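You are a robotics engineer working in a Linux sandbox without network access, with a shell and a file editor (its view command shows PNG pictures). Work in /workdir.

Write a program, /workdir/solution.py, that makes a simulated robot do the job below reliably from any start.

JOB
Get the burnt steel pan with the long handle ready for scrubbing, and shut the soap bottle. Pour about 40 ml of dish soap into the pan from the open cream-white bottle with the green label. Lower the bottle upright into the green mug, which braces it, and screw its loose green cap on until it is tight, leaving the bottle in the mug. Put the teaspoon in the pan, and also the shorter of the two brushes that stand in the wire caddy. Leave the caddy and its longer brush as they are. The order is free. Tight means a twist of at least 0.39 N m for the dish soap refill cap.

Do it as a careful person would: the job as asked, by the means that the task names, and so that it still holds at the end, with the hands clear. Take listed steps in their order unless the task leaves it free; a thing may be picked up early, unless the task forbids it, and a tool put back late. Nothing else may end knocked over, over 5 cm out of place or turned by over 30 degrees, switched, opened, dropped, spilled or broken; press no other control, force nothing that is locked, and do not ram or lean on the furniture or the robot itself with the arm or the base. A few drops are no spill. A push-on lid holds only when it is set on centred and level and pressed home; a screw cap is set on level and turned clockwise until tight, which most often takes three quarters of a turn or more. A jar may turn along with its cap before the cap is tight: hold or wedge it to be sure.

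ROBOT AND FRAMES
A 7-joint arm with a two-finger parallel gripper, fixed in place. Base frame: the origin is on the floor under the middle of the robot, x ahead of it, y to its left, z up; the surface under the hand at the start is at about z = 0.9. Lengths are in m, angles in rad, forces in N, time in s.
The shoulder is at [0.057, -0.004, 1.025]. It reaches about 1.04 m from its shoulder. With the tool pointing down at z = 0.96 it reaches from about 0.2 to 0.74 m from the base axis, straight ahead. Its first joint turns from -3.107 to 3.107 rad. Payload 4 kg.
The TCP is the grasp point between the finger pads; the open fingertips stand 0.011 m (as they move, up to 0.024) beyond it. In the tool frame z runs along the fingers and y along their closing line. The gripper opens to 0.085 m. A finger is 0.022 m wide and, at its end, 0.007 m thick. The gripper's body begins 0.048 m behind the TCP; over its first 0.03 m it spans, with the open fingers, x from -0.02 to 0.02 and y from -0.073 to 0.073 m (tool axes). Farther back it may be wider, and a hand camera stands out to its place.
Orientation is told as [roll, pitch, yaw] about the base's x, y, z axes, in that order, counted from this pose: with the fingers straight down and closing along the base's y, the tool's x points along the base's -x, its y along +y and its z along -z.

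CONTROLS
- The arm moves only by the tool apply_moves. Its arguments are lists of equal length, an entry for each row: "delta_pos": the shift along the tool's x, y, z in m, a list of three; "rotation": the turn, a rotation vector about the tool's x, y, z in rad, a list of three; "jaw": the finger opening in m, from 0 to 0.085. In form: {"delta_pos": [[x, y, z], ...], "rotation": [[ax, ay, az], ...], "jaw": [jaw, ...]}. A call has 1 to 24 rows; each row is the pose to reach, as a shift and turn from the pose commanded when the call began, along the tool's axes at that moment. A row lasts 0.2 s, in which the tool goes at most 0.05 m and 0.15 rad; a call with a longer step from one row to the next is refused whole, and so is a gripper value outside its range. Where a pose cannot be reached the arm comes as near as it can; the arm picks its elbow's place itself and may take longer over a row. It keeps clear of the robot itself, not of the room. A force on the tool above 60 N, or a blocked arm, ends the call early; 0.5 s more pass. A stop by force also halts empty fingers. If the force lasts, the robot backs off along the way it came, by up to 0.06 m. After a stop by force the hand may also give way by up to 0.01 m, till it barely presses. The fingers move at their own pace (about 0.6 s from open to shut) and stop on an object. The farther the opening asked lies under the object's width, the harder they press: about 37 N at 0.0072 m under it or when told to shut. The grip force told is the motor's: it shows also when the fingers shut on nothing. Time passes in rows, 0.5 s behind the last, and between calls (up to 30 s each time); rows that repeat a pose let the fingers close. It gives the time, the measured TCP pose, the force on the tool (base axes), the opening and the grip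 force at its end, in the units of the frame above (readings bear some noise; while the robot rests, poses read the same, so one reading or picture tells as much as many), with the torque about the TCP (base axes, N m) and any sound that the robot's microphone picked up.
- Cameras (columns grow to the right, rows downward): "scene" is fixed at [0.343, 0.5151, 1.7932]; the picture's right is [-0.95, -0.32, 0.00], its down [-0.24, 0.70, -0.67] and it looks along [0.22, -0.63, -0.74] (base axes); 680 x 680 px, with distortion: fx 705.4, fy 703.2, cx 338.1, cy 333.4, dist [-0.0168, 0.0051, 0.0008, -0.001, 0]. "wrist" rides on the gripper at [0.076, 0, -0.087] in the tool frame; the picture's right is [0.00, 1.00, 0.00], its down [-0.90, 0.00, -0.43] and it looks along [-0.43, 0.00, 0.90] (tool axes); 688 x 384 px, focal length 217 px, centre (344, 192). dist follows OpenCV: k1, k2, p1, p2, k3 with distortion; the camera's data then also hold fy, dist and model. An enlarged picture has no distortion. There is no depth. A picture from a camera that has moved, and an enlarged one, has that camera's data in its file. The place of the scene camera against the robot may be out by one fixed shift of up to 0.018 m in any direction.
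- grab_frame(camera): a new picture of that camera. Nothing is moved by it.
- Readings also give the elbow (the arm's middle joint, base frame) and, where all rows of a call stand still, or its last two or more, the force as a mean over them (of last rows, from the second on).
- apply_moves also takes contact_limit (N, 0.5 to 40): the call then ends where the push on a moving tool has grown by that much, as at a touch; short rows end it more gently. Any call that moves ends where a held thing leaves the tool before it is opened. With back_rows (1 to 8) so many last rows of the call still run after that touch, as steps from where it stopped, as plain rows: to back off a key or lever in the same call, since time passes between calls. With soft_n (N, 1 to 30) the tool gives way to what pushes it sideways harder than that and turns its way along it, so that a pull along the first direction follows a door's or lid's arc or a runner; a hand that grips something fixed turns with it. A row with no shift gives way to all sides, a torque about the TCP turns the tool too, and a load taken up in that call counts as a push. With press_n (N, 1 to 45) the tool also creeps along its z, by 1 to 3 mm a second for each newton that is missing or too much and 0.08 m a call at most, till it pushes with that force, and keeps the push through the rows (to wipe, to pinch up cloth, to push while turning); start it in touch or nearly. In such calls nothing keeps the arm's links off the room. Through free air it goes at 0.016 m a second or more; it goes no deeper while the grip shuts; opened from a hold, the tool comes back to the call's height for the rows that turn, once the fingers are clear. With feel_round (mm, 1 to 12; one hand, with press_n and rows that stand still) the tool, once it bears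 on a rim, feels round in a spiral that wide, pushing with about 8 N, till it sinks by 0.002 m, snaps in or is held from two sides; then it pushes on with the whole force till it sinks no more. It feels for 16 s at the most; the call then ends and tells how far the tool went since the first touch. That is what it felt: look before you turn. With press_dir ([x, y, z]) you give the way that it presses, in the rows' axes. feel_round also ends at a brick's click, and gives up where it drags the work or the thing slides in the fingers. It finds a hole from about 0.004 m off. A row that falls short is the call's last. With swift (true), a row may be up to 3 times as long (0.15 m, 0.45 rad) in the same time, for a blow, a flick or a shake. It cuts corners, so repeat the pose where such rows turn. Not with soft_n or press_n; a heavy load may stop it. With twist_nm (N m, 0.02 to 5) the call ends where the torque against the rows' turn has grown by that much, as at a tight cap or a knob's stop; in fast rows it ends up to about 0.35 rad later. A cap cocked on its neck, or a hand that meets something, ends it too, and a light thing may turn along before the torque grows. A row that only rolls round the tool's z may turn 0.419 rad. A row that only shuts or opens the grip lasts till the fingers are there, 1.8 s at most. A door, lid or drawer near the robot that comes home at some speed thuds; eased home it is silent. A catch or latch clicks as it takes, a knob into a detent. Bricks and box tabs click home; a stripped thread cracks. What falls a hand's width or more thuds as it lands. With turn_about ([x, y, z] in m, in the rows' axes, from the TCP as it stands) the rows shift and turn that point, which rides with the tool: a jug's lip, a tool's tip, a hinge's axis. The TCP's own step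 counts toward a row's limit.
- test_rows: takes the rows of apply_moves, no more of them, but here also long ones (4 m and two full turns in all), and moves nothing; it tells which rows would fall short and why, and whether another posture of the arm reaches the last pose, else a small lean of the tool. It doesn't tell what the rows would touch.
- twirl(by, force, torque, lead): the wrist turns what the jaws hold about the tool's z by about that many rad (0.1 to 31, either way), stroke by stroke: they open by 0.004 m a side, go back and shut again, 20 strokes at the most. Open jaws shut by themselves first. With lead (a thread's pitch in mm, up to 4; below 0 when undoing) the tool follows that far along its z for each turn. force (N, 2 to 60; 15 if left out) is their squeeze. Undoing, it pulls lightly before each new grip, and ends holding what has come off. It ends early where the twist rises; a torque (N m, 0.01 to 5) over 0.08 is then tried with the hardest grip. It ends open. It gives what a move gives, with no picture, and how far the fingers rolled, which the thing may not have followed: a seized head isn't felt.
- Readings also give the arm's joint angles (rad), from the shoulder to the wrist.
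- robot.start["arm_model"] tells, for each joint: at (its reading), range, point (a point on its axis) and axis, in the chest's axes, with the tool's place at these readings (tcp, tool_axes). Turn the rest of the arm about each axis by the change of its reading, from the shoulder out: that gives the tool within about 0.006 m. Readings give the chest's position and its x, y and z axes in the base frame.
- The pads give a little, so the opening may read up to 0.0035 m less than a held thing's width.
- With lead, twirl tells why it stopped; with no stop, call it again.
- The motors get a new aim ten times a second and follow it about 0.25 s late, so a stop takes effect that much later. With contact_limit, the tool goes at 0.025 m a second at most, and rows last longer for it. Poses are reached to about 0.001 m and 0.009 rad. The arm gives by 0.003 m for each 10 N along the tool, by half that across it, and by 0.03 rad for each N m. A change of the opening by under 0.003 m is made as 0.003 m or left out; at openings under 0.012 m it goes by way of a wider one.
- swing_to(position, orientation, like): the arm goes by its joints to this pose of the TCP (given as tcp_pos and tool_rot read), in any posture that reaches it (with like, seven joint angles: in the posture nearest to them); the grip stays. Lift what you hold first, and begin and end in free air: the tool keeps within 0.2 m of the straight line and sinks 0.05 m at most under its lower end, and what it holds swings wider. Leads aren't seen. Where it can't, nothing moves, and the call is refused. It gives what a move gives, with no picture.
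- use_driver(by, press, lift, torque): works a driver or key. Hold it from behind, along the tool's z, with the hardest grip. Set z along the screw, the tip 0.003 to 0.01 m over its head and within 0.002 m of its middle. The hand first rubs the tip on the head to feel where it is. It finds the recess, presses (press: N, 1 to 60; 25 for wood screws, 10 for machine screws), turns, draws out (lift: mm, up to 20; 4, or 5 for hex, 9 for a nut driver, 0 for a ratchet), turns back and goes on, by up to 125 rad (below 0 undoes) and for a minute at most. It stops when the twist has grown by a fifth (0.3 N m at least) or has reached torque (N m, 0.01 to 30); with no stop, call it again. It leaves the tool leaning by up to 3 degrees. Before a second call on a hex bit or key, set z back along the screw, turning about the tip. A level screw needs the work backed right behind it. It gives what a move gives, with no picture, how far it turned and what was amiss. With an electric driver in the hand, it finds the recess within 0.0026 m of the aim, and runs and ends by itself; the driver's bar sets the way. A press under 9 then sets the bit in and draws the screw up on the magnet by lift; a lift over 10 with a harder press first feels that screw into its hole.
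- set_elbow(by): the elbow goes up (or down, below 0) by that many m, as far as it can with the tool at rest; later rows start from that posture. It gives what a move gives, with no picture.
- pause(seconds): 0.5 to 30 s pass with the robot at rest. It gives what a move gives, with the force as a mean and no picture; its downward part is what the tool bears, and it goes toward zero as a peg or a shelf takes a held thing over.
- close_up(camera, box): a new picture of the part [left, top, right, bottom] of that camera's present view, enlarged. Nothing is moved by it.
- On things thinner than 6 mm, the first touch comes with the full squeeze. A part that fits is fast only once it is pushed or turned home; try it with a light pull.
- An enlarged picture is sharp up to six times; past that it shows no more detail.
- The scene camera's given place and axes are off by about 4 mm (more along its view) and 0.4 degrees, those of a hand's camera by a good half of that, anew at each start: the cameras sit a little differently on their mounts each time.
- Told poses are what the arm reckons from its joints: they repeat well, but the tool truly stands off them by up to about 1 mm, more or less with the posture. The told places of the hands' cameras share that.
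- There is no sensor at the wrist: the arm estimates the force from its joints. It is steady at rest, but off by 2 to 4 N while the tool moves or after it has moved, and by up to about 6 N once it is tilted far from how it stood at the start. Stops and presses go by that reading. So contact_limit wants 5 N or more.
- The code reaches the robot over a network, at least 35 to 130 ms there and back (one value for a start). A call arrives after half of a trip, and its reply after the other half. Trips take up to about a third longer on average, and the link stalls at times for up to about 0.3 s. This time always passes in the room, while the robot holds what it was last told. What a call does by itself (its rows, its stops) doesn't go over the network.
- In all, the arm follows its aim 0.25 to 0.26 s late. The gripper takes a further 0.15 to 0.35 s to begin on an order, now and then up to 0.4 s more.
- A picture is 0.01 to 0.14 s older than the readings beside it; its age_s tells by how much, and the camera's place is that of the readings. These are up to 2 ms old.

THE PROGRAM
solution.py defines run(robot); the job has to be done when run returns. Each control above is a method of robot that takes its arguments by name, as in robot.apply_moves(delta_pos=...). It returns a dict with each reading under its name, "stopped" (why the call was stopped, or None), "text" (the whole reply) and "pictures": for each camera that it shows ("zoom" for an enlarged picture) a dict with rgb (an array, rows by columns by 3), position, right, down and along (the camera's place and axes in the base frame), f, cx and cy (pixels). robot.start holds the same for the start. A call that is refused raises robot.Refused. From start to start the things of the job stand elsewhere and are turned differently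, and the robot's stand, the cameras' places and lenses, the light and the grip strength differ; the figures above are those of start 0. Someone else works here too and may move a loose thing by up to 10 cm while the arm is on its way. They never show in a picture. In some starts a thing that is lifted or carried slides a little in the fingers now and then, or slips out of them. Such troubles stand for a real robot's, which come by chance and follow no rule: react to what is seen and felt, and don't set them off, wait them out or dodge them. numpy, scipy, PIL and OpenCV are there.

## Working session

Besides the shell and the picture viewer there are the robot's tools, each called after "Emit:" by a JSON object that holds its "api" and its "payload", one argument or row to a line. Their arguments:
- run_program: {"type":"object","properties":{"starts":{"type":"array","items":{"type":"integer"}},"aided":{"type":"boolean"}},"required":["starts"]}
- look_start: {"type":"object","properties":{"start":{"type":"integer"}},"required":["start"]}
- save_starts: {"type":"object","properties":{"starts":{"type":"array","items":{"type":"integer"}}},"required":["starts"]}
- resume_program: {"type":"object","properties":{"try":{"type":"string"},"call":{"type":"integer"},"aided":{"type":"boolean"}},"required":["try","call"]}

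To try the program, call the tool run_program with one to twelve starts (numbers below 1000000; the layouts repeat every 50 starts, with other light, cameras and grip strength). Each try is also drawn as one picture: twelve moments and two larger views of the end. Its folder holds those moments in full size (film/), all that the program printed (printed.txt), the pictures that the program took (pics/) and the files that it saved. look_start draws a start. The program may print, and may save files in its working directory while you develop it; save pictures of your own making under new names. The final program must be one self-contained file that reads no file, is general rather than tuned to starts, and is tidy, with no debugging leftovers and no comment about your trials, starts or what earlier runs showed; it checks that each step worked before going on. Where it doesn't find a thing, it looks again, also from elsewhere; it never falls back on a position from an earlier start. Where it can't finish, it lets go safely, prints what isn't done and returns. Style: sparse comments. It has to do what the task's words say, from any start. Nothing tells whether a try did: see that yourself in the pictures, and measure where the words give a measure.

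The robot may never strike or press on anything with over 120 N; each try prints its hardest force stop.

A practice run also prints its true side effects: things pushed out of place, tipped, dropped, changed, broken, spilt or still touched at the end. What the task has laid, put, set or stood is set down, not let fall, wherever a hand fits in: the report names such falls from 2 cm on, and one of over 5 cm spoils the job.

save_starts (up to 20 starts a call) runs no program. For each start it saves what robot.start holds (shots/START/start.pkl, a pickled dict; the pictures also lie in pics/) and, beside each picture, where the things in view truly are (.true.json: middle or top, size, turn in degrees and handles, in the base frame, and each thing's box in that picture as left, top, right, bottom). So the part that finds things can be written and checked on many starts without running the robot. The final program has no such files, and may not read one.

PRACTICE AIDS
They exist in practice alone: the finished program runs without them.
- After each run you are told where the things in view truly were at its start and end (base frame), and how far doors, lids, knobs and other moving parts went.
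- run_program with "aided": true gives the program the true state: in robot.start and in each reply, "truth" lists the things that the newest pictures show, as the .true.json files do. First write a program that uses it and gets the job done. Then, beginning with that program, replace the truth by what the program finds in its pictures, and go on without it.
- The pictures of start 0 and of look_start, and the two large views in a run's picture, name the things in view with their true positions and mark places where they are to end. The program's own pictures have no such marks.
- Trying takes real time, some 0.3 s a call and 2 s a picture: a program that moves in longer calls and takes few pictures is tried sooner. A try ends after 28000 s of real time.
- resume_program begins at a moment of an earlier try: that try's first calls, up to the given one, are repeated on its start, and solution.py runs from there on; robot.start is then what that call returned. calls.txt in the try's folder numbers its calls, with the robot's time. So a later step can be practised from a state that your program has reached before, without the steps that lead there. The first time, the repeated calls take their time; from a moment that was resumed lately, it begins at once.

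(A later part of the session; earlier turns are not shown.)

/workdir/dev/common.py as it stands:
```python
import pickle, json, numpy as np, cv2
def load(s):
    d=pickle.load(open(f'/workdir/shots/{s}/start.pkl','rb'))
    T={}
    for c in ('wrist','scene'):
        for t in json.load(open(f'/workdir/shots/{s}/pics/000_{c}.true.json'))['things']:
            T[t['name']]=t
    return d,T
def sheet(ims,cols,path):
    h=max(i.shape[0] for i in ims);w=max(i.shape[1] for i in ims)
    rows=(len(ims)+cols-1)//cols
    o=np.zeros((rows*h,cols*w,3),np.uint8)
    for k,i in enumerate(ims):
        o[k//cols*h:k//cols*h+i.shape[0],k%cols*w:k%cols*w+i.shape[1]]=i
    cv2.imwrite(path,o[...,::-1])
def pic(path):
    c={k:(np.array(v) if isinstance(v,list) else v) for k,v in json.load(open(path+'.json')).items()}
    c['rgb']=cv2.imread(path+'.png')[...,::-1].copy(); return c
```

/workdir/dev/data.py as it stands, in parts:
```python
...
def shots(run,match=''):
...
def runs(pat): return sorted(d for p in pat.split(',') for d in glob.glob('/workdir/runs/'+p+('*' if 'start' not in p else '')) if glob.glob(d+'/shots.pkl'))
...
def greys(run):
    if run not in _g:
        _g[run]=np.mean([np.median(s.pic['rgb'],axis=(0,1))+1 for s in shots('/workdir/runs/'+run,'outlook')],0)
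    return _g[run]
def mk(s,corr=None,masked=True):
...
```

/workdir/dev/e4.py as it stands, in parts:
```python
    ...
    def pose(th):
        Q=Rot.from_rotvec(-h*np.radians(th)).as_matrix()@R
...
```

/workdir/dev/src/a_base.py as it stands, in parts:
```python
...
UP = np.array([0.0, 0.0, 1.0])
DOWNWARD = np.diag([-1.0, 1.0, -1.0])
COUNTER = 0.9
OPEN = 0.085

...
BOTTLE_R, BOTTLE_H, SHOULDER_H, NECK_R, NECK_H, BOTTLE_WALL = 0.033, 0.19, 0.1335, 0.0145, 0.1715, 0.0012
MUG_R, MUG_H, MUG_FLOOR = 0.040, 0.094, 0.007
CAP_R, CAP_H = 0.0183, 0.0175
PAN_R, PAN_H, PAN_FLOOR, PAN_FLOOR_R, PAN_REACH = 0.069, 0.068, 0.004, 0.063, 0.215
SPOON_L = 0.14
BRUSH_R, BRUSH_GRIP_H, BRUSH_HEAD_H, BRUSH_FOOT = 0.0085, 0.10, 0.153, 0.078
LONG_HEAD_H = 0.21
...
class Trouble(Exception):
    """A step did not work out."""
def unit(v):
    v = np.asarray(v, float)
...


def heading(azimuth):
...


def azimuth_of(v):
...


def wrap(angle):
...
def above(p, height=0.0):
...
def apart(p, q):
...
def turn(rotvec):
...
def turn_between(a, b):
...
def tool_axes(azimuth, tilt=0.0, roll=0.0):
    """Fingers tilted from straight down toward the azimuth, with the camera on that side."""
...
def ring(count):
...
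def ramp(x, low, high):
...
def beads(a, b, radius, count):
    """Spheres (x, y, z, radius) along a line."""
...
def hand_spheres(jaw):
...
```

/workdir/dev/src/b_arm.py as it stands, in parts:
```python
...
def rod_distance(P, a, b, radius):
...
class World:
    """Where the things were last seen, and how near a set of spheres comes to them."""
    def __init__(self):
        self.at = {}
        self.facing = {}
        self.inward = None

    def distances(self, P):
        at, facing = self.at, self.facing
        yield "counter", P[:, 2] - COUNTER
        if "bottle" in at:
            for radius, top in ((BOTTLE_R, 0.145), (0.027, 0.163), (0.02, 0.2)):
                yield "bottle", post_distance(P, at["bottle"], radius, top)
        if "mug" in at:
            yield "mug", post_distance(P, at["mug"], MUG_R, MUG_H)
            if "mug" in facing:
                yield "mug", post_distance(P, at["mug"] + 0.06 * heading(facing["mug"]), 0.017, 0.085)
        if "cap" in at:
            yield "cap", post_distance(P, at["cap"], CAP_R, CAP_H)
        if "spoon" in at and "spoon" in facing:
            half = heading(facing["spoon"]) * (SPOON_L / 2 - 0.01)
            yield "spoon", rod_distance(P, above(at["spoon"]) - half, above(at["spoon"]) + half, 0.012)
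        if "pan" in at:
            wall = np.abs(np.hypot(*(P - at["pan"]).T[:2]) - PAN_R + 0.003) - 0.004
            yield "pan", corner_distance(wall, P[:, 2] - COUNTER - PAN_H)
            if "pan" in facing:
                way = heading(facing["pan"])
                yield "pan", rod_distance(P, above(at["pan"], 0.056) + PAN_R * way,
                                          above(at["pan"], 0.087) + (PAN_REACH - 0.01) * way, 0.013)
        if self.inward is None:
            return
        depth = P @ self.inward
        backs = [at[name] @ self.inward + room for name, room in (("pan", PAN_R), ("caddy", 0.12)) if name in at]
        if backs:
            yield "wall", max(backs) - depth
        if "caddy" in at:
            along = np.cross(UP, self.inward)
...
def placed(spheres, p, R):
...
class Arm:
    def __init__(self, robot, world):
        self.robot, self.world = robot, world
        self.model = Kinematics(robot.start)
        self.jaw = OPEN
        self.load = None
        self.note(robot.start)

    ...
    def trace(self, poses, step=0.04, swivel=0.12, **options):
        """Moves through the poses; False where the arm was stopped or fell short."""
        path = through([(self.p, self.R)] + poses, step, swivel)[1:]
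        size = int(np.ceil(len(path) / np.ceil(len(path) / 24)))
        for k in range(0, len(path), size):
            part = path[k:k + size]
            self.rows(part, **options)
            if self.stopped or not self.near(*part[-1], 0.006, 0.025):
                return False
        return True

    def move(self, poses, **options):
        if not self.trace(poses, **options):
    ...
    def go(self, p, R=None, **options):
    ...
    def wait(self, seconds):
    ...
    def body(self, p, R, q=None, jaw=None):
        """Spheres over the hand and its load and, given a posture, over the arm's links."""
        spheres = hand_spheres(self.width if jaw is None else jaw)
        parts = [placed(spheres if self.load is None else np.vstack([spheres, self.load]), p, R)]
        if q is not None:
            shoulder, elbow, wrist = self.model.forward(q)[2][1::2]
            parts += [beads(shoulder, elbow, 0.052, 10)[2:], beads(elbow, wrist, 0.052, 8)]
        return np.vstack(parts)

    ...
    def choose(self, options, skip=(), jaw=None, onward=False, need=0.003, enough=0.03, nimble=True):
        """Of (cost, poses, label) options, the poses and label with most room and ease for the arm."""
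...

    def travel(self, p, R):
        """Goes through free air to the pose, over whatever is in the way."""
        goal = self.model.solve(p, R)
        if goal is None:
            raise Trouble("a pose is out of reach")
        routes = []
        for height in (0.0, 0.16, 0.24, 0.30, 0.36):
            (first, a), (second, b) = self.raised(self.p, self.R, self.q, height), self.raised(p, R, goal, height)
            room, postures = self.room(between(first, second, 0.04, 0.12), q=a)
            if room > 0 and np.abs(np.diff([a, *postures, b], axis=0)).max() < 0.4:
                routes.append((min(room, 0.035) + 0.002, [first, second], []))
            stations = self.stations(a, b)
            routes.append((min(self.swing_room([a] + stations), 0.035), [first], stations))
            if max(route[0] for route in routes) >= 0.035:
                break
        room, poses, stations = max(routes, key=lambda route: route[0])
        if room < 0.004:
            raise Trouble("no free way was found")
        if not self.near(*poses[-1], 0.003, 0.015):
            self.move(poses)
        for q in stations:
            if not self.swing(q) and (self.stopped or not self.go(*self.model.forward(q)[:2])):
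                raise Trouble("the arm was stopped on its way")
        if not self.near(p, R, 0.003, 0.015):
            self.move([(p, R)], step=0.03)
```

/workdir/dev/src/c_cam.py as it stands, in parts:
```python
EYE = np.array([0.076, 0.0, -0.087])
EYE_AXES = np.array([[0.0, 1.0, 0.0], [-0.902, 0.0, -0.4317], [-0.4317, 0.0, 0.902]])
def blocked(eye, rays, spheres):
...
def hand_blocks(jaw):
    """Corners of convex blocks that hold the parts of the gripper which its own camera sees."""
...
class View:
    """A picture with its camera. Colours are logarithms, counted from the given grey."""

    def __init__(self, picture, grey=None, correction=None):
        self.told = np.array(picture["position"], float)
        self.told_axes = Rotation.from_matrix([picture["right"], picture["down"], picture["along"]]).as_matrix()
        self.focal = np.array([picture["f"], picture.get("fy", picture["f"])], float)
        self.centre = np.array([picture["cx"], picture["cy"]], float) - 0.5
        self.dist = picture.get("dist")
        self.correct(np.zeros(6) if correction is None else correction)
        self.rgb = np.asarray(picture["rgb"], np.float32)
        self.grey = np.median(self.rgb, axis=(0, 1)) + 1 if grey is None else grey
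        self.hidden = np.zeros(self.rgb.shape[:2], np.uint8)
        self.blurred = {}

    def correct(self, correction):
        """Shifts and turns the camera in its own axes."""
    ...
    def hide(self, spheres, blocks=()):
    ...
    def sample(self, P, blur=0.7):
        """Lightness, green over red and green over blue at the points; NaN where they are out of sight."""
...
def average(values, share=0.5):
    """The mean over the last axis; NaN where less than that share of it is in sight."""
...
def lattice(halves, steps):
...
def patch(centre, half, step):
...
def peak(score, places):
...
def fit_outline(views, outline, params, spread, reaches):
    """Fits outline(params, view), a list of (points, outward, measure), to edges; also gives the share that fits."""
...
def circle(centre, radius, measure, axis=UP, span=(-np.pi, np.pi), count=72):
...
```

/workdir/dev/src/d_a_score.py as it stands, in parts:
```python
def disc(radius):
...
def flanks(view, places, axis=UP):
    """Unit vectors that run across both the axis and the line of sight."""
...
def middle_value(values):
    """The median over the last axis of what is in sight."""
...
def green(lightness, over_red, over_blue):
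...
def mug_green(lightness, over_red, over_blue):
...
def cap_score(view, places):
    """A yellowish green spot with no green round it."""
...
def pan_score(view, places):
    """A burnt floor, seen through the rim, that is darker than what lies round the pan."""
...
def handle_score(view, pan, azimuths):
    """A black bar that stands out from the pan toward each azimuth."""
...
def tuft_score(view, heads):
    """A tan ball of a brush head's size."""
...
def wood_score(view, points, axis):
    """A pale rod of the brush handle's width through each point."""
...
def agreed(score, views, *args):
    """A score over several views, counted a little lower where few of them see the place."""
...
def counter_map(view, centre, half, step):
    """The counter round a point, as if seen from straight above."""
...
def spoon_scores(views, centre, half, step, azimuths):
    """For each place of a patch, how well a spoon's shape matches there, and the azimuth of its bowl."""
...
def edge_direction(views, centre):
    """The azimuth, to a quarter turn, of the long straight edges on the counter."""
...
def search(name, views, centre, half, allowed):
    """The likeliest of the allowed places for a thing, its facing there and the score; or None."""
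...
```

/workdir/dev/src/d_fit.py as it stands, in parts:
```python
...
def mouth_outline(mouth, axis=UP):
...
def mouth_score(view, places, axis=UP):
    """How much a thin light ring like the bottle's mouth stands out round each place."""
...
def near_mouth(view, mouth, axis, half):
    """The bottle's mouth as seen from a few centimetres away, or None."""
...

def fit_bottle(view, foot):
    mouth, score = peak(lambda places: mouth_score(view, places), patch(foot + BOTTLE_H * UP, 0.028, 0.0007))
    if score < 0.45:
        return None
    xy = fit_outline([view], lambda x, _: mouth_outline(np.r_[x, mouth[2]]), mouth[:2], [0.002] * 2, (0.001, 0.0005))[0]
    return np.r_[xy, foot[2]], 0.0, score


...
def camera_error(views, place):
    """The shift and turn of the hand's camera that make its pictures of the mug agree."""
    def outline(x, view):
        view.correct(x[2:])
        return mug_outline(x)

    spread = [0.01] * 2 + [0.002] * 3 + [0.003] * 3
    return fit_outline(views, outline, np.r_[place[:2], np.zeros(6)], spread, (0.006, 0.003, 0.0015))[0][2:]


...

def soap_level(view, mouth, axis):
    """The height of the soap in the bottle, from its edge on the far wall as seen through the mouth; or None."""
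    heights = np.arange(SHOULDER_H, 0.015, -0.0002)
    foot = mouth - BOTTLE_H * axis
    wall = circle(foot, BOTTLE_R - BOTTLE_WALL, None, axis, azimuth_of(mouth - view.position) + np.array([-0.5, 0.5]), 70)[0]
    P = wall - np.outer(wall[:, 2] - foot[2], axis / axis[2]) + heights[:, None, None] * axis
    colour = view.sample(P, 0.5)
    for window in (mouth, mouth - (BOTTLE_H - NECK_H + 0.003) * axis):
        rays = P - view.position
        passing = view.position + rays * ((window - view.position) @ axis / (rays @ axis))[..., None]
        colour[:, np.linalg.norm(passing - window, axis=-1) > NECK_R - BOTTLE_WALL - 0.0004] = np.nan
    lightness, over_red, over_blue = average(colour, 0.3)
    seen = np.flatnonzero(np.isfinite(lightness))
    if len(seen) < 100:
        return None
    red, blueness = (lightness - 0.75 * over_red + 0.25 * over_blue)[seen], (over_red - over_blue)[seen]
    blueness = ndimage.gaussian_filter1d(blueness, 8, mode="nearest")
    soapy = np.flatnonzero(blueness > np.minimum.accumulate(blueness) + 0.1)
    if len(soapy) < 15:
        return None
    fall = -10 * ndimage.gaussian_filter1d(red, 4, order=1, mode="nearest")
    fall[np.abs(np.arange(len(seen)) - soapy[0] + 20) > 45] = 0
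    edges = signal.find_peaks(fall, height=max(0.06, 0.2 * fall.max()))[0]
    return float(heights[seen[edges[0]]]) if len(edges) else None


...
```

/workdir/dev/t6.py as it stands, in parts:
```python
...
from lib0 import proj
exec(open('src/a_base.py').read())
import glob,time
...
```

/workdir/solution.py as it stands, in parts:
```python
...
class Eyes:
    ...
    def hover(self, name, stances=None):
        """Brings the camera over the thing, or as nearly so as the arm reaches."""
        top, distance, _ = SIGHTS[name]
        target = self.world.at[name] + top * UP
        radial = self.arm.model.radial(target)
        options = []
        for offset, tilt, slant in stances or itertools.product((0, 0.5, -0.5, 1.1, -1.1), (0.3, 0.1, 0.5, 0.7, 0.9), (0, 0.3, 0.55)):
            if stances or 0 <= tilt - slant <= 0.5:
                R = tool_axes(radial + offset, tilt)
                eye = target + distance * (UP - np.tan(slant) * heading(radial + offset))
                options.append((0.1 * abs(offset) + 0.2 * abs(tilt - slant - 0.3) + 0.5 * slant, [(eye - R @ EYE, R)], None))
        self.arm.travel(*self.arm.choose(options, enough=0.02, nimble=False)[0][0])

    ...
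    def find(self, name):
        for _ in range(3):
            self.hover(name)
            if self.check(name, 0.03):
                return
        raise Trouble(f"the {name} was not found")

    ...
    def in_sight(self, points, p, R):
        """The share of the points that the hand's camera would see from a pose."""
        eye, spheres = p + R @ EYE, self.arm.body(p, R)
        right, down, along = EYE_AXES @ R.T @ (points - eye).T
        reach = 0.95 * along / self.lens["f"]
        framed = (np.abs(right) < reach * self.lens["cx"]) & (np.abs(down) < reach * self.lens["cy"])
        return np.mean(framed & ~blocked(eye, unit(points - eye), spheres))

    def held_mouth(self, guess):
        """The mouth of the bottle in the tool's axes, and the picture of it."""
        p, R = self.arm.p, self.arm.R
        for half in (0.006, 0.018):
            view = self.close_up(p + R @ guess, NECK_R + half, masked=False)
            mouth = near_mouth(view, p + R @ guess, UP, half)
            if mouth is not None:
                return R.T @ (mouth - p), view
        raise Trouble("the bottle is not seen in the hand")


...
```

```bash
cd /workdir/dev; python - <<'E'
s=open('src/d_fit.py').read()
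a=s.index('def fit_bottle');b=s.index('def soap_level')
s=s[:a]+'''def fit_bottle(view, foot, _):
    mouth, score = peak(lambda places: mouth_score(view, places), patch(foot + BOTTLE_H * UP, 0.028, 0.0007))
    log("score", round(score, 2))
    if score < 0.45:
        return None
    xy = fit_outline([view], lambda x, _: mouth_outline(np.r_[x, mouth[2]]), mouth[:2], [0.002] * 2, (0.001, 0.0005))[0]
    return np.r_[xy, foot[2]], None


def mug_rim_score(view, places):
    """How much a thin green ring stands out round each place."""
    blur = 0.0006 * view.scale(places.mean(0))
    inner, rim, outer = (view.sample(places[:, None] + MUG_H * UP + (MUG_R + gap) * ring(32), blur)[1]
                         for gap in (-0.006, -0.0015, 0.003))
    return average(ramp(rim - inner, 0.015, 0.07) * (0.5 + 0.5 * ramp(rim - outer, 0.015, 0.07)))


def fit_mug(view, place, facing):
    place, score = peak(lambda places: mug_rim_score(view, places), patch(place, 0.03, 0.0012))
    log("score", round(score, 2))
    if score < 0.5:
        return None
    handles = np.nan_to_num(average(mug_green(*view.sample(place + 0.07 * UP + 0.058 * ring(72)[:, None] + disc(0.007)))))
    xy = fit_outline([view], lambda x, _: [circle(above(x, MUG_H), x[2], lambda *colour: colour[1])],
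                     [*place[:2], MUG_R], [0.003] * 3, (0.003, 0.0015))[0]
    return above(xy), azimuth_of(handles ** 4 @ ring(72)) if handles.max() > 0.3 else facing


def pan_rim_score(view, places):
    """How well the burnt floor, its edge and the rim all show round each place."""
    blur, gap = 0.0008 * view.scale(places.mean(0)).clip(0, 4000), max(0.0025, 1.5 / view.scale(places.mean(0)))
    rim = [view.sample(places[:, None] + PAN_H * UP + (PAN_R + side * gap) * ring(40), blur)[0] for side in (-1, 0, 1)]
    floor, wall = (view.sample(places[:, None] + PAN_FLOOR * UP + (PAN_FLOOR_R + side * gap) * ring(40), blur)[0]
                   for side in (-1, 1))
    edges = average(ramp(np.ptp(rim, axis=0), 0.05, 0.35), 0.25) + np.nan_to_num(average(ramp(wall - floor, 0.05, 0.35), 0.25))
    return pan_score(view, places) * edges / 2


def fit_pan(view, place, facing):
    for half, step in ((0.036, 0.003), (0.004, 0.0005)):
        place, score = peak(lambda places: pan_rim_score(view, places), patch(place, half, step))
    log("score", round(score, 2))
    if score < 0.4:
        return None
    azimuths = np.radians(np.arange(0.0, 360.0, 2.0))
    handles = np.nan_to_num(handle_score(view, place, azimuths))
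    return place, azimuth_of((handles > 0.8 * handles.max()) @ heading(azimuths)) if handles.max() > 0.45 else facing


def cap_blob(view, centre):
    """The middle of the green shape near the centre, its least half width, and the direction of that."""
    across = turn_between(UP, unit(view.position - centre))[:, :2]
    tint = green(*view.sample(centre + lattice([0.036] * 2, [0.0005] * 2).reshape(145, 145, 2) @ across.T, 1.0))
    ground, full = np.percentile(np.nan_to_num(tint), [30, 95])
    labels, _ = ndimage.label(ndimage.binary_opening(tint > ground + max(0.3 * (full - ground), 0.05), iterations=2))
    if not labels.any():
        return centre, 0.0, UP
    shape = cv2.moments(cv2.convexHull(np.argwhere(labels == np.bincount(labels[labels > 0]).argmax()).astype(np.int32)))
    spreads, axes = np.linalg.eigh(np.array([[shape["mu20"], shape["mu11"]], [shape["mu11"], shape["mu02"]]]) / shape["m00"])
    middle = 0.0005 * np.array([shape["m10"], shape["m01"]]) / shape["m00"] - 0.036
    return centre + across @ middle, 0.001 * np.sqrt(spreads[0]), across @ axes[:, 0]


def fit_cap(view, place, facing):
    """The loose cap. It has a facing, that of its axis, only where it lies on its side."""
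    raised = (0.0 if facing is None else CAP_R - CAP_H / 2) * UP
    place, score = peak(lambda places: cap_score(view, places + raised), patch(place, 0.03, 0.003))
    middle, narrow, way = cap_blob(view, place + raised + CAP_H / 2 * UP)
    log("score", round(score, 2), round(narrow, 4))
    if score < 0.35 or not 0.007 < narrow < 0.023:
        return None
    sight = unit(view.position - middle)
    if sight[2] > 0.93 and view.position[2] > COUNTER + 0.26:
        facing = None if narrow > 0.88 * CAP_R else azimuth_of(way)
    height = COUNTER + (CAP_H / 2 if facing is None else CAP_R)
    return above(middle + sight * (height - middle[2]) / sight[2]), facing


def cap_outline(view, foot, seen_at):
    """An upright cap's outline: its lower edge on the side that faces the camera, its upper edge on the other."""
    points, outward, measure = circle(foot, CAP_R - 0.0003, lambda _, over_red, over_blue: over_red + over_blue)
    away = outward @ (view.position - seen_at) < CAP_R
    return [(points + np.outer(away, CAP_H * UP), outward, measure)]


def cap_hollowness(view, face, axis):
    """How much a rim stands out from the middle of one of the cap's faces."""
    def contrast(places):
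        inner, rim = (view.sample(places[:, None] + circle(0, radius, None, axis, count=32)[0], 1.5) for radius in (0.0135, 0.0167))
        return average(ramp(np.abs(rim[0] - inner[0]), 0.05, 0.25) * ramp(green(*rim), 0.08, 0.16))

    return peak(contrast, face + patch(0, 0.001, 0.0005) @ turn_between(UP, axis).T)[1]


def fit_spoon(view, place, facing):
    for half, step, turns in ((0.03, 0.002, np.arange(0.0, 360.0, 6.0)), (0.005, 0.001, np.arange(-6.0, 6.1, 1.5))):
        scores, facings = spoon_scores([view], place, half, step, (facing or 0.0) + np.radians(turns))
        place, facing = patch(place, half, step)[scores.argmax()], facings[scores.argmax()]
    log("score", round(scores.max(), 2))
    return (place, facing) if scores.max() > 0.35 else None


def fit_brush(view, place, _):
    """The brush where it lies on the counter: its middle and the azimuth of its head."""
    ways = ring(120)

    def score(rows):
        way = ways[rows[:, 3].astype(int)][:, None]
        handle = rows[:, None, :3] + np.linspace(-0.07, 0.015, 7)[:, None] * (way + 0.08 * UP) + 0.014 * UP
        return wood_score(view, handle, way) * tuft_score(view, rows[:, :3] + 0.054 * way[:, 0] + 0.02 * UP)

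    middles = patch(place, 0.064, 0.004)
    rows = np.c_[np.repeat(middles, 40, 0), np.tile(np.arange(0, 120, 3), len(middles))]
    best, _ = peak(score, rows)
    best, top = peak(score, (best + lattice([0.006, 0.006, 0, 2], [0.001, 0.001, 1, 1])))
    log("score", round(top, 2))
    return (best[:3], azimuth_of(ways[int(best[3])])) if top > 0.2 else None


def fit_stem(views, head):
    """The upright handle under the short brush's head: a point at the height of the grip, and its axis."""
    heights = np.linspace(-0.016, 0.012, 8)[:, None]
    grip, score = peak(lambda places: agreed(wood_score, views, places[:, None] + heights * UP, UP),
                       patch(above(head, BRUSH_GRIP_H), 0.028, 0.001))
    log("stem", round(score, 2))
    if score < 0.25:
        return None

    def sides(x, view):
        axis = np.r_[x[2:], 1.0]
        line = np.r_[x[:2], grip[2]] + heights * axis
        return [(line + BRUSH_R * out, out, lambda *colour: colour[0]) for out in np.multiply.outer([-1, 1], flanks(view, line, axis))]

    x = fit_outline(views, sides, [*grip[:2], 0, 0], [0.003, 0.003, 0.1, 0.1], (0.003, 0.0015))[0]
    return np.r_[x[:2], grip[2]], unit([*x[2:], 1.0])


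FITS = {"bottle": fit_bottle, "mug": fit_mug, "pan": fit_pan, "cap": fit_cap, "spoon": fit_spoon, "brush": fit_brush}


'''+s[b:]
open('src/d_fit.py','w').write(s)

s=open('src/b_arm.py').read()
s=s.replace("        self.load = None\n","        self.load = NOTHING\n")
s=s.replace("""        spheres = hand_spheres(self.width if jaw is None else jaw)
        parts = [placed(spheres if self.load is None else np.vstack([spheres, self.load]), p, R)]
""","""        parts = [placed(np.vstack([hand_spheres(self.width if jaw is None else jaw), self.load]), p, R)]
""")
s=s.replace('''        if "spoon" in at and "spoon" in facing:
            half = heading(facing["spoon"]) * (SPOON_L / 2 - 0.01)
            yield "spoon", rod_distance(P, above(at["spoon"]) - half, above(at["spoon"]) + half, 0.012)
''','''        for name, radius in (("spoon", 0.012), ("brush", 0.035)):
            if name in at:
                half = 0.06 * heading(facing.get(name) or 0.0)
                yield name, rod_distance(P, at[name] - half, at[name] + half, radius)
''')
s=s.replace('''            if "mug" in facing:
                yield "mug", post''','''            yield "mug", post''')
s=s.replace('''            if "pan" in facing:
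                way = heading(facing["pan"])
                yield "pan", rod_distance(P, above(at["pan"], 0.056) + PAN_R * way,
                                          above(at["pan"], 0.087) + (PAN_REACH - 0.01) * way, 0.013)''','''            way = heading(facing["pan"])
            yield "pan", rod_distance(P, above(at["pan"], 0.056) + PAN_R * way,
                                      above(at["pan"], 0.087) + (PAN_REACH - 0.01) * way, 0.013)''')
s=s.replace('''            self.rows(part, **options)
            if self.stopped or not self.near(*part[-1], 0.006, 0.025):
                return False
''','''            self.rows(part, **options)
            if not self.stopped and not self.near(*part[-1], 0.006, 0.025) and self.near(*part[-1], 0.03, 0.1):
                self.rows(part[-1:], **options)
            if self.stopped or not self.near(*part[-1], 0.006, 0.025):
                return False
''')
s=s.replace('''    def travel(self, p, R):''','''    def rise(self):
        """Lifts the hand to above the tallest of the loose things."""
        if self.p[2] < COUNTER + 0.23:
            self.go(*self.raised(self.p, self.R, self.q, 0.26)[0], step=0.03)

    def travel(self, p, R):''')
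open('src/b_arm.py','w').write(s)
s=open('src/a_base.py').read()
s=s.replace("COUNTER = 0.9\n","NOTHING = np.zeros((0, 4))\nCOUNTER = 0.9\n").replace("SPOON_L = 0.14\n","SPOON_L, BRUSH_L = 0.14, 0.164\n")
open('src/a_base.py','w').write(s)
E
cat > src/e_eyes.py <<'E'


# For each thing: the height of its top, the camera's distance from that, and half the width of its close-up.
SIGHTS = {"bottle": (BOTTLE_H, 0.16, 0.05), "mug": (MUG_H, 0.23, 0.09), "cap": (CAP_H, 0.31, 0.06),
          "spoon": (0.005, 0.33, 0.11), "brush": (0.02, 0.32, 0.14), "pan": (PAN_H, 0.27, 0.13)}
# Azimuth, reach, facing and tilt of the hand for pictures of the whole counter; the second round looks from elsewhere.
OUTLOOKS = (((-0.2, 0.25, -0.3, 0.55), (0.2, 0.36, -0.1, 0.85), (-0.75, 0.36, -0.3, 0.85), (-0.7, 0.42, -0.7, 0.15),
             (-1.1, 0.25, -1.0, 0.55)),
            ((-1.3, 0.4, -0.9, 0.5), (-0.75, 0.48, -0.4, 0.55), (-0.25, 0.42, -0.2, 0.5), (0.1, 0.3, -0.6, 0.4)))


class Sighting:
    """A point that the hand's camera has measured, kept so that it can be worked out anew for a corrected camera."""

    def __init__(self, view, point):
        self.position, self.axes, self.local = view.told, view.told_axes, view.axes @ (point - view.position)

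    def point(self, correction):
        return self.position + (correction[:3] + self.local @ turn(correction[3:])) @ self.axes


class Eyes:
    def __init__(self, robot, arm, world):
        self.robot, self.arm, self.world = robot, arm, world
        self.grey = {"scene": None, "wrist": None}
        self.correction = {"scene": np.zeros(6), "wrist": np.zeros(6)}
        self.lens = robot.start["pictures"]["wrist"]
        self.rims, self.planes = [], []
        scene = View(robot.start["pictures"]["scene"])
        self.ahead = arm.model.radial(scene.position + scene.axes[2] * (COUNTER - scene.position[2]) / scene.axes[2, 2])
        self.middle = above(arm.model.shoulder + 0.42 * heading(self.ahead - 0.3))

    def view(self, picture, camera, masked=True):
        arm, view = self.arm, View(picture, self.grey[camera], self.correction[camera])
        if camera == "scene":
            view.hide(arm.body(arm.p, arm.R, arm.q) + [0, 0, 0, 0.01])
        elif masked:
            view.hide(placed(arm.load, arm.p, arm.R), [block @ arm.R.T + arm.p for block in hand_blocks(arm.width)])
        return view

    def frame(self, camera):
        return self.view(self.robot.grab_frame(camera=camera)["pictures"][camera], camera)

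    def close_up(self, point, half, masked=True):
        right, down, along = EYE_AXES @ (self.arm.R.T @ (point - self.arm.p) - EYE)
        scale = self.lens["f"] / max(along, 0.02)
        size = np.array(self.lens["rgb"].shape[1::-1])
        half = min(half * scale, size[1] / 2)
        middle = np.clip([self.lens["cx"] + scale * right, self.lens["cy"] + scale * down], half, size - half)
        box = np.r_[middle - half, middle + half].round().astype(int).tolist()
        return self.view(self.robot.close_up(camera="wrist", box=box)["pictures"]["zoom"], "wrist", masked)

    def outlook(self, azimuth, reach, facing, tilt):
        self.arm.travel(above(self.arm.model.shoulder + reach * heading(self.ahead + azimuth), 0.38),
                        tool_axes(self.ahead + facing, tilt))

    def sweep(self, outlooks):
        views = []
        for outlook in outlooks:
            self.outlook(*outlook)
            views.append(self.frame("wrist"))
        return views

    def locate(self, name, views, centre=None, half=0.6, rejected=()):
        """Notes the likeliest place of a thing in wide pictures; False where it is not in them."""
        at = self.world.at
        taken = [(at[other], room) for other, room in (("bottle", 0.045), ("mug", 0.05), ("pan", 0.075))
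                 if other in at and other != name and {name, other} != {"bottle", "mug"}]

        def allowed(places):
            reach = np.hypot(*(places - self.arm.model.shoulder).T[:2])
            gaps = [np.hypot(*(places - place).T[:2]) > room for place, room in taken + [(place, 0.05) for place in rejected]]
            return np.all([reach > 0.12, reach < 0.95, *gaps], axis=0)

        if name != "bottle" and "bottle" in at:
            for view in views:
                view.hide(np.vstack([beads(at["bottle"] + 0.03 * UP, at["bottle"] + SHOULDER_H * UP, BOTTLE_R + 0.002, 6),
                                     [*(at["bottle"] + 0.18 * UP), 0.024]]))
        found = search(name, views, self.middle if centre is None else centre, half, allowed)
        log("locate", name, found)
        if found:
            at[name], self.world.facing[name] = found[0], None if name == "cap" else found[1]
        return bool(found)

    def survey(self):
        """Finds the things and the way that the counter runs."""
        world, views = self.world, []
        names = ["bottle", "mug", "pan", "caddy", "cap", "spoon"]
        for outlooks in OUTLOOKS:
            if names:
                views += self.sweep(outlooks)
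                scene = self.frame("scene")
                names = [name for name in names if not self.locate(name, views + [scene] * (name == "mug"))]
        if {"pan", "caddy"} & set(names):
            raise Trouble(f"the {names[0]} was not found")
        self.grey["wrist"] = np.mean([view.grey for view in views], axis=0)
        ways = heading(edge_direction(views, self.middle) + np.arange(4) * np.pi / 2)
        world.inward = ways[np.argmax(ways @ (world.at["pan"] + world.at["caddy"]))]
        self.spot_caddy()
        self.calibrate()
        self.find("pan")
        self.align_scene(scene)
        world.spots = [world.at[name] for name in ("bottle", "cap", "spoon") if name in world.at]

    def spot_caddy(self):
        """Tells the short brush from the long one in enlarged pictures from two sides."""
        head, views = above(self.world.at["caddy"], BRUSH_HEAD_H), []
        for azimuth in (-0.75, 0.2):
            way = head - self.arm.model.shoulder - 0.36 * heading(self.ahead + azimuth)
            self.outlook(azimuth, 0.36, azimuth_of(way) - self.ahead, 1.1)
            views.append(self.close_up(head, 0.17))
        if not self.locate("caddy", views, head, 0.25):
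            raise Trouble("the brushes were not found")
        self.stem(views)

    def stem(self, views):
        """Measures the short brush in the caddy; gives its axis, or None."""
        head, score = peak(lambda places: agreed(tuft_score, views, places),
                           patch(above(self.world.at["caddy"], BRUSH_HEAD_H), 0.04, 0.004))
        log("tuft", round(score, 2))
        found = fit_stem(views, head) if score > 0.3 else None
        if found:
            self.world.at["caddy"] = above(found[0])
        return found and found[1]

    def calibrate(self):
        """Looks at the mug from three sides, which shows how the hand's camera sits on its mount."""
        for _ in range(3):
            self.find("mug")
            self.rims = []
            for offset, tilt in ((1.57, 0.1), (0, 0.7), (-1.57, 0.1)):
                self.hover("mug", offset, tilt)
                view = self.glance("mug")
                if self.measure("mug", view, 0.015):
                    self.rims.append(Sighting(view, above(self.world.at["mug"], MUG_H)))
            if len(self.rims) == 3:
                self.recalibrate()
                self.world.at["mug"] = above(np.mean([rim.point(self.correction["wrist"]) for rim in self.rims], axis=0))
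                return
        raise Trouble("the mug could not be measured")

    def recalibrate(self, *planes):
        """Takes in sightings of points in known planes: (sighting, point of the plane, normal, tolerance)."""
        self.planes += planes

        def misses(correction):
            rims = np.array([rim.point(correction)[:2] for rim in self.rims])
            return np.r_[(rims - rims.mean(0)).ravel() / 0.0004, correction / [0.002, 0.002, 0.003, 0.003, 0.003, 0.003],
                         [(seen.point(correction) - origin) @ normal / slack for seen, origin, normal, slack in self.planes]]

        self.correction["wrist"] = optimize.least_squares(misses, np.zeros(6), x_scale=0.001, loss="soft_l1", f_scale=2).x
        log("correction", (1000 * self.correction["wrist"]).round(1), misses(self.correction["wrist"]).round(1))

    def align_scene(self, scene):
        """Shifts the fixed camera so that it sees the things where the hand's camera does."""
        def agreement(shifts):
            moves = shifts @ scene.told_axes
            return np.nansum([score(scene, self.world.at[name] - moves) for name, score in
                              (("mug", mug_score), ("cap", cap_score), ("pan", pan_rim_score)) if name in self.world.at], 0)

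        self.correction["scene"] = np.r_[peak(agreement, patch(0, 0.03, 0.002))[0], 0, 0, 0]

    def hover(self, name, side=0.0, lean=0.3):
        """Brings the camera over the thing, or as nearly so as the arm reaches."""
        top, distance, _ = SIGHTS[name]
        target = self.world.at[name] + top * UP
        radial = self.arm.model.radial(target)
        options = []
        for offset, tilt, slant in itertools.product((0, 0.5, -0.5, 1.1, -1.1), (0.3, 0.1, 0.5, 0.7, 0.9), (0, 0.3, 0.55)):
            if 0 <= tilt - slant <= max(lean, 0.5):
                azimuth = radial + side + offset
                R, eye = tool_axes(azimuth, tilt), target + distance * (UP - np.tan(slant) * heading(azimuth))
                options.append((0.1 * abs(offset) + 0.2 * abs(tilt - slant - lean) + 0.5 * slant, [(eye - R @ EYE, R)], None))
        self.arm.travel(*self.arm.choose(options, enough=0.02, nimble=False)[0][0])

    def glance(self, name):
        top, _, half = SIGHTS[name]
        return self.close_up(self.world.at[name] + top * UP, half)

    def measure(self, name, view, slack):
        """Notes where a close picture shows the thing; True where that is within the slack of where it was."""
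        world = self.world
        before = world.at[name]
        found = FITS[name](view, above(before, MUG_FLOOR * (name == "bottle" and world.braced())), world.facing.get(name))
        log("measure", name, found)
        if found:
            world.at[name], world.facing[name] = found
        return bool(found) and apart(before, found[0]) < slack

    def check(self, name, slack):
        return self.measure(name, self.glance(name), slack)

    def confirm(self, name):
        """Measures the thing from above; False where it is not there."""
        for _ in range(3):
            before = self.world.at[name]
            try:
                self.hover(name)
            except Trouble:
                return False
            if self.check(name, 0.02):
                return True
            if self.world.at[name] is before:
                break
        return False

    def find(self, name):
        """Looks for the thing where it was, then round about, then over the whole counter."""
        at, rejected, views = self.world.at, [], []
        if name in at:
            if self.confirm(name):
                return
            self.arm.wait(2.0)
            if self.locate(name, [self.frame("wrist")], at[name], 0.15) and self.confirm(name):
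                return
        for outlooks in OUTLOOKS:
            views += self.sweep(outlooks)
            for _ in range(3):
                if not self.locate(name, views, rejected=rejected):
                    break
                if self.confirm(name):
                    return
                rejected.append(at[name])
        raise Trouble(f"the {name} was not found")

    def in_sight(self, points, p, R):
        """The share of the points that the hand's camera would see from a pose."""
        eye, spheres = p + R @ EYE, self.arm.body(p, R)
        right, down, along = EYE_AXES @ R.T @ (points - eye).T
        reach = 0.95 * along / self.lens["f"]
        framed = (np.abs(right) < reach * self.lens["cx"]) & (np.abs(down) < reach * self.lens["cy"])
        return np.mean(framed & ~blocked(eye, unit(points - eye), spheres))

    def moved(self, name):
        """Whether the cameras show, past the hand and its load, that the pan or the mug now stands elsewhere."""
        place = self.world.at[name]
        views = [self.close_up(place + SIGHTS[name][0] * UP, 0.18), self.frame("scene")]
        places = patch(place, 0.111, 0.003)
        scores = agreed(pan_rim_score if name == "pan" else mug_score, views, places)
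        here = scores[np.linalg.norm(places - place, axis=1) < 0.01].max()
        log("moved", name, round(here, 2), round(scores.max(), 2), (places[scores.argmax()] - place).round(3))
        if scores.max() < max(0.3, here + 0.15):
            return False
        self.world.at[name] = places[scores.argmax()]
        return True

    def held_mouth(self, guess):
        """The mouth of the bottle in the tool's axes, and the picture of it."""
        p, R = self.arm.p, self.arm.R
        for half in (0.006, 0.018):
            view = self.close_up(p + R @ guess, NECK_R + half, masked=False)
            mouth = near_mouth(view, p + R @ guess, UP, half)
            if mouth is not None:
                return R.T @ (mouth - p), view
        raise Trouble("the bottle is not seen in the hand")

    def gripped_mouth(self):
        """As held_mouth for the standing bottle, whose known height and centring also correct the camera."""
        p, R = self.arm.p, self.arm.R
        mouth = self.world.at["bottle"] + BOTTLE_H * UP
        seen, view = self.held_mouth(R.T @ (mouth - p))
        sighting = Sighting(view, p + R @ seen)
        if not self.planes:
            self.recalibrate((sighting, mouth, UP, 0.0007), (sighting, p, R[:, 1], 0.0005))
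        view.correct(self.correction["wrist"])
        return R.T @ (sighting.point(self.correction["wrist"]) - p), view

    def bottle_in_mug(self):
        """Whether the mug's green wall shows round the lower half of the bottle."""
        foot = self.world.at["bottle"]
        shares = []
        for view in (self.close_up(foot + 0.1 * UP, 0.12), self.frame("scene")):
            near = heading(azimuth_of(view.position - foot) + np.linspace(-0.6, 0.6, 7))
            wall = above(foot) + (MUG_R - 0.002) * near[:, None] + np.linspace(0.02, 0.07, 6)[:, None] * UP
            shares.append(average(mug_green(*view.sample(wall.reshape(-1, 3)))))
        log("in mug", np.round(shares, 2))
        return np.nan_to_num(shares).max() > 0.4

    def held_cap(self, under, view):
        """The middle of the held cap's opening in the tool's axes, found by shifting it at its height."""
        p, R = self.arm.p, self.arm.R
        foot, way = p + R @ under, unit(np.cross(R[:, 1], UP))
        shift, share = fit_outline([view], lambda x, _: cap_outline(view, foot + x[0] * way + x[1] * R[:, 1], foot),
                                   [0, 0], [0.01, 0.002], (0.008, 0.004, 0.002, 0.001))
        log("held cap", (1000 * shift).round(2), round(share, 2))
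        if share < 0.25:
            raise Trouble("the cap does not sit level in the hand")
        return under + shift[0] * R.T @ way

    def cap_on_bottle(self):
        """Measures the bottle by the cap on it; False where none is there."""
        foot = self.world.at["bottle"] + (CAPPED_H - CAP_H) * UP
        view = self.close_up(foot + CAP_H * UP, 0.045)
        foot, score = peak(lambda places: cap_score(view, places), patch(foot, 0.012, 0.002))
        xy, share = fit_outline([view], lambda x, _: cap_outline(view, np.r_[x, foot[2]], foot), foot[:2], [0.01] * 2,
                                (0.008, 0.004, 0.0015))
        log("capped", round(score, 2), round(share, 2), xy.round(4))
        if score < 0.35 or share < 0.5:
            return False
        self.world.at["bottle"] = above(xy, MUG_FLOOR)
        return True

    def pan_floor(self):
        """The floor of the pan as seen from above."""
        self.find("pan")
        return counter_map(self.glance("pan"), above(self.world.at["pan"], PAN_FLOOR), 0.06, 0.001)

    def newly_in_pan(self, before):
        """Whether something now lies on the pan's floor that the earlier picture of it does not show."""
        inside = np.linalg.norm(patch(0, 0.06, 0.001), axis=1).reshape(121, 121) < 0.057
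        old, new = (ndimage.gaussian_filter(floor[0], 1.0) for floor in (before, self.pan_floor()))
        new = new - middle_value((new - old)[inside])
        change = np.maximum(new - ndimage.maximum_filter(old, 5), ndimage.minimum_filter(old, 5) - new)
        log("in pan", np.sum(inside & (change > 0.12)))
        return np.sum(inside & (change > 0.12)) > 60
E
sed -i 's/^CAP_R, CAP_H = .*/CAP_R, CAP_H, CAPPED_H = 0.0183, 0.0175, 0.196/' src/a_base.py
sed -i 's/^        self.inward = None$/        self.inward = None\n        self.spots = []\n\n    def braced(self):\n        return "bottle" in self.at and apart(self.at["bottle"], self.at["mug"]) < MUG_R/' src/b_arm.py
python - <<'E'
s=open('data.py').read()
s=s[:s.index('_c={}')]+'''LOG=[]
def log(*a): LOG.append(a)
say=log
_c={}
def eyes(run):
    E=Eyes.__new__(Eyes);E.planes=[];E.correction={};E.rims=[];r='/workdir/runs/'+run
    for s in list(shots(r,'calibrate/glance'))[-3:]:
        v=mk(s);E.rims.append(Sighting(v,above(fit_mug(v,s.at['mug'],0)[0],MUG_H)))
    E.recalibrate();E.first=E.correction['wrist']
    for s in list(shots(r,'held_mouth'))[:1]:
        v=mk(s,E.first,False);m=s.at['bottle']+BOTTLE_H*UP;g=Sighting(v,near_mouth(v,m,UP,0.008));E.recalibrate((g,m,UP,0.0007),(g,s.p,s.R[:,1],0.0005))
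    s=next(shots(r,'survey/frame'));E.world=World();E.world.at=s.at;E.align_scene(mk(s))
    return E
def corr(run,cam='wrist'):
    if run not in _c: _c[run]=eyes(run)
    return _c[run].correction['scene' if cam=='scene' else 'wrist']
def cv(s,masked=True): return mk(s,corr(s.run,s.cam),masked)
'''
s=s.replace("shots('/workdir/runs/'+run,'outlook')","shots('/workdir/runs/'+run,'survey/outlook|survey/sweep')")
open('data.py','w').write(s)
E
cat > tm.py <<'E'
from data import *
import warnings;warnings.simplefilter('error',RuntimeWarning)
n=sys.argv[2];rng=np.random.default_rng(0)
for r in runs(sys.argv[1]):
    o=r.split('start')[-1]+': '
    for s in list(shots(r,sys.argv[3] if len(sys.argv)>3 else '(check:%s|calibrate)/glance:%s'%(n,n)))[-7:]:
        v=cv(s);g=s.at[n]+np.r_[rng.uniform(-.005,.005,2),0]
        f=FITS[n](v,g,None if n=='cap' and s.T['cap']['tilt']<45 else s.facing[n]+0.1);sc='/'.join('%g'%x for x in LOG[-1][1:])
        if f is None: o+='NONE%d %s| '%(s.n,sc);continue
        o+='%.1f,%.1f %s%s | '%(*(1000*(f[0]-s.at[n])[:2]),'' if f[1] is None else '(%.0f) '%np.degrees(wrap(f[1]-s.facing[n])),sc)
    print(o)
E
export OMP_NUM_THREADS=1; (python tm.py 025 bottle > /tmp/o1 2>&1 & python tm.py 025 cap >/tmp/o2 2>&1; python tm.py 025 spoon >>/tmp/o2 2>&1; wait); tail -qn 16 /tmp/o1 /tmp/o2
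```

```text
14: -0.2,1.7 0.85 | -0.7,1.9 0.9 | 1.0,1.1 0.7 | -0.5,0.6 0.68 | -0.5,1.0 0.66 | -0.4,0.8 0.65 | -0.6,1.0 0.68 | 
22: 0.9,2.0 0.81 | 0.5,1.4 0.9 | -0.2,0.9 0.68 | 0.4,1.2 0.84 | 0.4,1.8 0.85 | 0.3,1.1 0.86 | 0.4,0.8 0.94 | 
28: -0.3,-2.3 0.66 | 0.0,-1.3 0.86 | 0.2,-1.1 0.85 | 0.2,-0.7 0.87 | 0.1,-1.0 0.94 | -0.4,-1.4 0.69 | -0.3,-1.3 0.65 | 
3: -0.5,-2.0 0.63 | 0.1,-0.6 0.8 | 0.2,-0.6 0.84 | -0.2,-0.3 0.83 | -0.1,-0.7 0.9 | -1.1,-1.7 0.68 | -0.9,-2.1 0.67 | 
33: 0.5,0.2 0.75 | 0.0,0.0 0.74 | 0.1,0.1 0.72 | -0.6,0.7 0.9 | -0.0,0.4 0.91 | -0.0,0.6 0.86 | -0.2,0.5 0.91 | 
35: 1.3,-0.9 0.82 | 0.7,-1.1 0.91 | -0.1,-0.8 0.65 | 1.3,-2.3 0.72 | 0.8,-2.2 0.82 | 0.3,-1.8 0.89 | -0.3,-1.7 0.79 | 
40: 0.3,-1.3 0.67 | 0.8,-0.1 0.93 | 0.4,-0.3 0.95 | 0.4,-0.5 0.91 | 0.4,-0.0 0.91 | -0.2,-1.3 0.64 | -0.5,-1.7 0.67 | 
7: 0.4,0.5 0.85 | 0.0,0.5 0.89 | -0.2,0.4 0.91 | 0.1,-0.2 0.68 | 0.0,-0.1 0.68 | 0.3,-0.2 0.68 | 0.1,-0.0 0.7 | 
14: -0.2,0.3 1/0.0191 | -0.3,0.4 1/0.0197 | 0.6,0.7 1/0.0199 | 
22: 
28: -0.0,-2.5 1/0.019 | -0.2,-1.9 1/0.0197 | 0.7,-1.4 1/0.0201 | 
3: -0.3,-2.7 1/0.0191 | -0.1,-1.0 1/0.0193 | 0.5,-1.2 1/0.0199 | 
33: 0.4,0.2 1/0.019 | -0.1,0.3 1/0.0197 | 1.0,0.5 1/0.0197 | NONE144 -1/0| 0.2,0.1 (90) 0.81/0.011 | -1.6,-0.1 (6) 1/0.0163 | -1.3,0.2 (6) 1/0.0182 | 
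35: 
40: -0.1,-1.2 1/0.0191 | -0.4,-0.7 1/0.0196 | 0.3,-0.8 1/0.0196 | 
7: -0.1,-0.4 1/0.0191 | -0.2,-0.2 1/0.0195 | 1.0,-0.3 1/0.0199 | 
14: 
22: 
28: -0.6,-3.3 (-2) 0.68 | 1.4,-1.8 (-0) 0.64 | 2.1,-0.9 (-0) 0.61 | 
3: 1.1,-1.7 (3) 0.71 | -1.6,-2.6 (1) 0.73 | -3.8,-1.0 (1) 0.57 | 
33: 
35: 
40: 1.6,-2.7 (-0) 0.71 | 1.3,-2.2 (-0) 0.7 | 2.6,-1.6 (-0) 0.64 | 
7: 1.0,-0.8 (1) 0.59 | -0.7,-0.8 (-0) 0.72 | 1.7,1.5 (-0) 0.6 | 
```

```bash
cd /workdir/dev; cat > tk.py <<'E'
from data import *
import warnings;warnings.simplefilter('error',RuntimeWarning)
def fake(S):
    E=Eyes.__new__(Eyes);s=S[0];E.world=World();E.world.at=dict(s.at);E.world.facing=dict(s.facing)
    class A: p,R=s.p,s.R
    E.arm=A;it=iter(S);E.close_up=lambda p,h,masked=True:cv(next(it),masked);E.frame=lambda c:cv(next(it,S[0]));return E
L=lambda:' '.join(str(x) for x in LOG[-1][1:])
for what in sys.argv[2].split(','):
  print(what)
  for r in runs(sys.argv[1]):
    o=r.split('start')[-1]+': '
    if what in('pan','mug'):
        S=list(shots(r,'moved:'+what))
        for k in range(0,len(S),2):
            E=fake(S[k:k+2]);m=E.moved(what);o+='%s %s/%s'%('MOVED' if m else '',*LOG[-1][2:4]);hit=[]
            for d in 0.04*ring(3):
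                E=fake(S[k:k+2]);E.world.at[what]=E.world.at[what]+d;hit.append(round(1000*apart(E.world.at[what],S[k].at[what])) if E.moved(what) else -1)
            o+=' %s |'%hit
    if what=='stem':
        S=list(shots(r,'brush/close_up'))
        if S: E=fake(S);E.world.at['caddy']=S[0].at['caddy']+[0.01,0.01,0];ax=E.stem([cv(s) for s in S[:2]]);o+='%s %s %s'%(LOG[-2:],(1000*(E.world.at['caddy']-S[0].at['caddy'])).round(1),ax)
    if what=='held':
        for s in shots(r,'held_cap'):
            E=fake([s]);u=s.R.T@(np.array(s.T['cap']['centre'])-0.009*UP-s.p)*[0,0,1]
            try: E.held_cap(u,cv(s))
            except Trouble: o+='X'
            o+=L()+' | '
    if what=='capped':
        for s in shots(r,'cap_on_bottle'): E=fake([s]);E.cap_on_bottle();o+='%s %s %s | '%(*LOG[-1][1:3],(1000*(E.world.at['bottle']-s.at['bottle']))[:2].round(1))
    if what=='inmug':
        for s in shots(r,'bottle_in_mug/close'): E=fake([s]);E.bottle_in_mug();o+=L()+' | '
    if what=='hollow':
        for s in shots(r,'glance:cap'):
            v=cv(s);side=s.T['cap']['tilt']>45;f=fit_cap(v,s.at['cap'],0 if side else None)
            if f is None: continue
            ax=heading(s.facing['cap']-np.pi/2) if side else UP
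            o+='%s%.2f '%('s'*side,cap_hollowness(v,above(f[0],CAP_R if side else CAP_H/2)+CAP_H/2*ax,ax))
    if what=='inpan':
        S=list(shots(r,'find:pan'));F=[counter_map(cv(s),above(fit_pan(cv(s),s.at['pan'],0)[0],PAN_FLOOR),0.06,0.001) for s in S]
        for a,b,s in zip(F,F[1:],S[1:]): E=fake([s]);E.pan_floor=lambda:b;E.newly_in_pan(a);o+=s.tag[:5]+' '+L()+' | '
    if len(o)>6: print(o)
E
export OMP_NUM_THREADS=1; (python tk.py 025 pan,mug > /tmp/o1 2>&1 & python tk.py 025 stem,held,capped,inmug,hollow,inpan >/tmp/o2 2>&1; wait); tail -qn 50 /tmp/o1 /tmp/o2 | sed 's/np.float64//g'
```

```text
pan
14:  0.53/0.53 [6, -1, 7] |
22:  0.52/0.52 [8, 4, 4] | 0.51/0.51 [8, 8, 8] |
28:  0.78/0.78 [4, 2, 3] | 0.74/0.74 [4, 5, 5] | 0.58/0.58 [2, 3, 2] | 0.29/0.29 [-1, -1, -1] |
3:  0.41/0.41 [4, 4, 4] | 0.4/0.4 [4, 4, 4] | 0.56/0.56 [4, 4, 4] | 0.19/0.26 [-1, -1, -1] |
33:  0.42/0.42 [-1, 4, 7] | 0.43/0.43 [-1, 4, 4] | 0.44/0.44 [-1, 7, 7] |
35:  0.71/0.71 [8, 8, 4] | 0.72/0.72 [8, 8, 4] |
40:  0.58/0.58 [7, 8, 9] | 0.62/0.62 [1, 2, 3] | 0.5/0.5 [24, 5, 5] | 0.28/0.31 [-1, -1, -1] |
7:  0.57/0.57 [2, 3, 2] | 0.55/0.55 [2, 2, 2] | 0.48/0.48 [2, 3, 2] | 0.28/0.28 [-1, -1, -1] |
mug
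14:  0.87/0.87 [14, 13, 13] |
22:  0.87/0.87 [8, 7, 7] |
28:  0.44/0.56 [9, 11, 11] |
3:  0.87/0.87 [6, 5, 8] |
33:  0.87/0.87 [5, 5, 5] | 0.87/0.87 [6, 5, 5] |
35:  0.87/0.87 [7, 7, 7] |
40:  0.87/0.87 [6, 11, 10] | 0.87/0.87 [6, 5, 4] |
7:  0.87/0.87 [10, 9, 9] |
stem
Traceback (most recent call last):
  File "/workdir/dev/tk.py", line 21, in <module>
    if S: E=fake(S);E.world.at['caddy']=S[0].at['caddy']+[0.01,0.01,0];ax=E.stem([cv(s) for s in S[:2]]);o+='%s %s %s'%(LOG[-2:],(1000*(E.world.at['caddy']-S[0].at['caddy'])).round(1),ax)
                                                                          ~~~~~~^^^^^^^^^^^^^^^^^^^^^^^^
  File "<string>", line 1111, in stem
  File "<string>", line 927, in fit_stem
  File "<string>", line 534, in peak
  File "<string>", line 927, in <lambda>
  File "<string>", line 687, in agreed
  File "<string>", line 676, in wood_score
  File "<string>", line 83, in ramp
TypeError: unsupported operand type(s) for -: 'list' and 'float'
```

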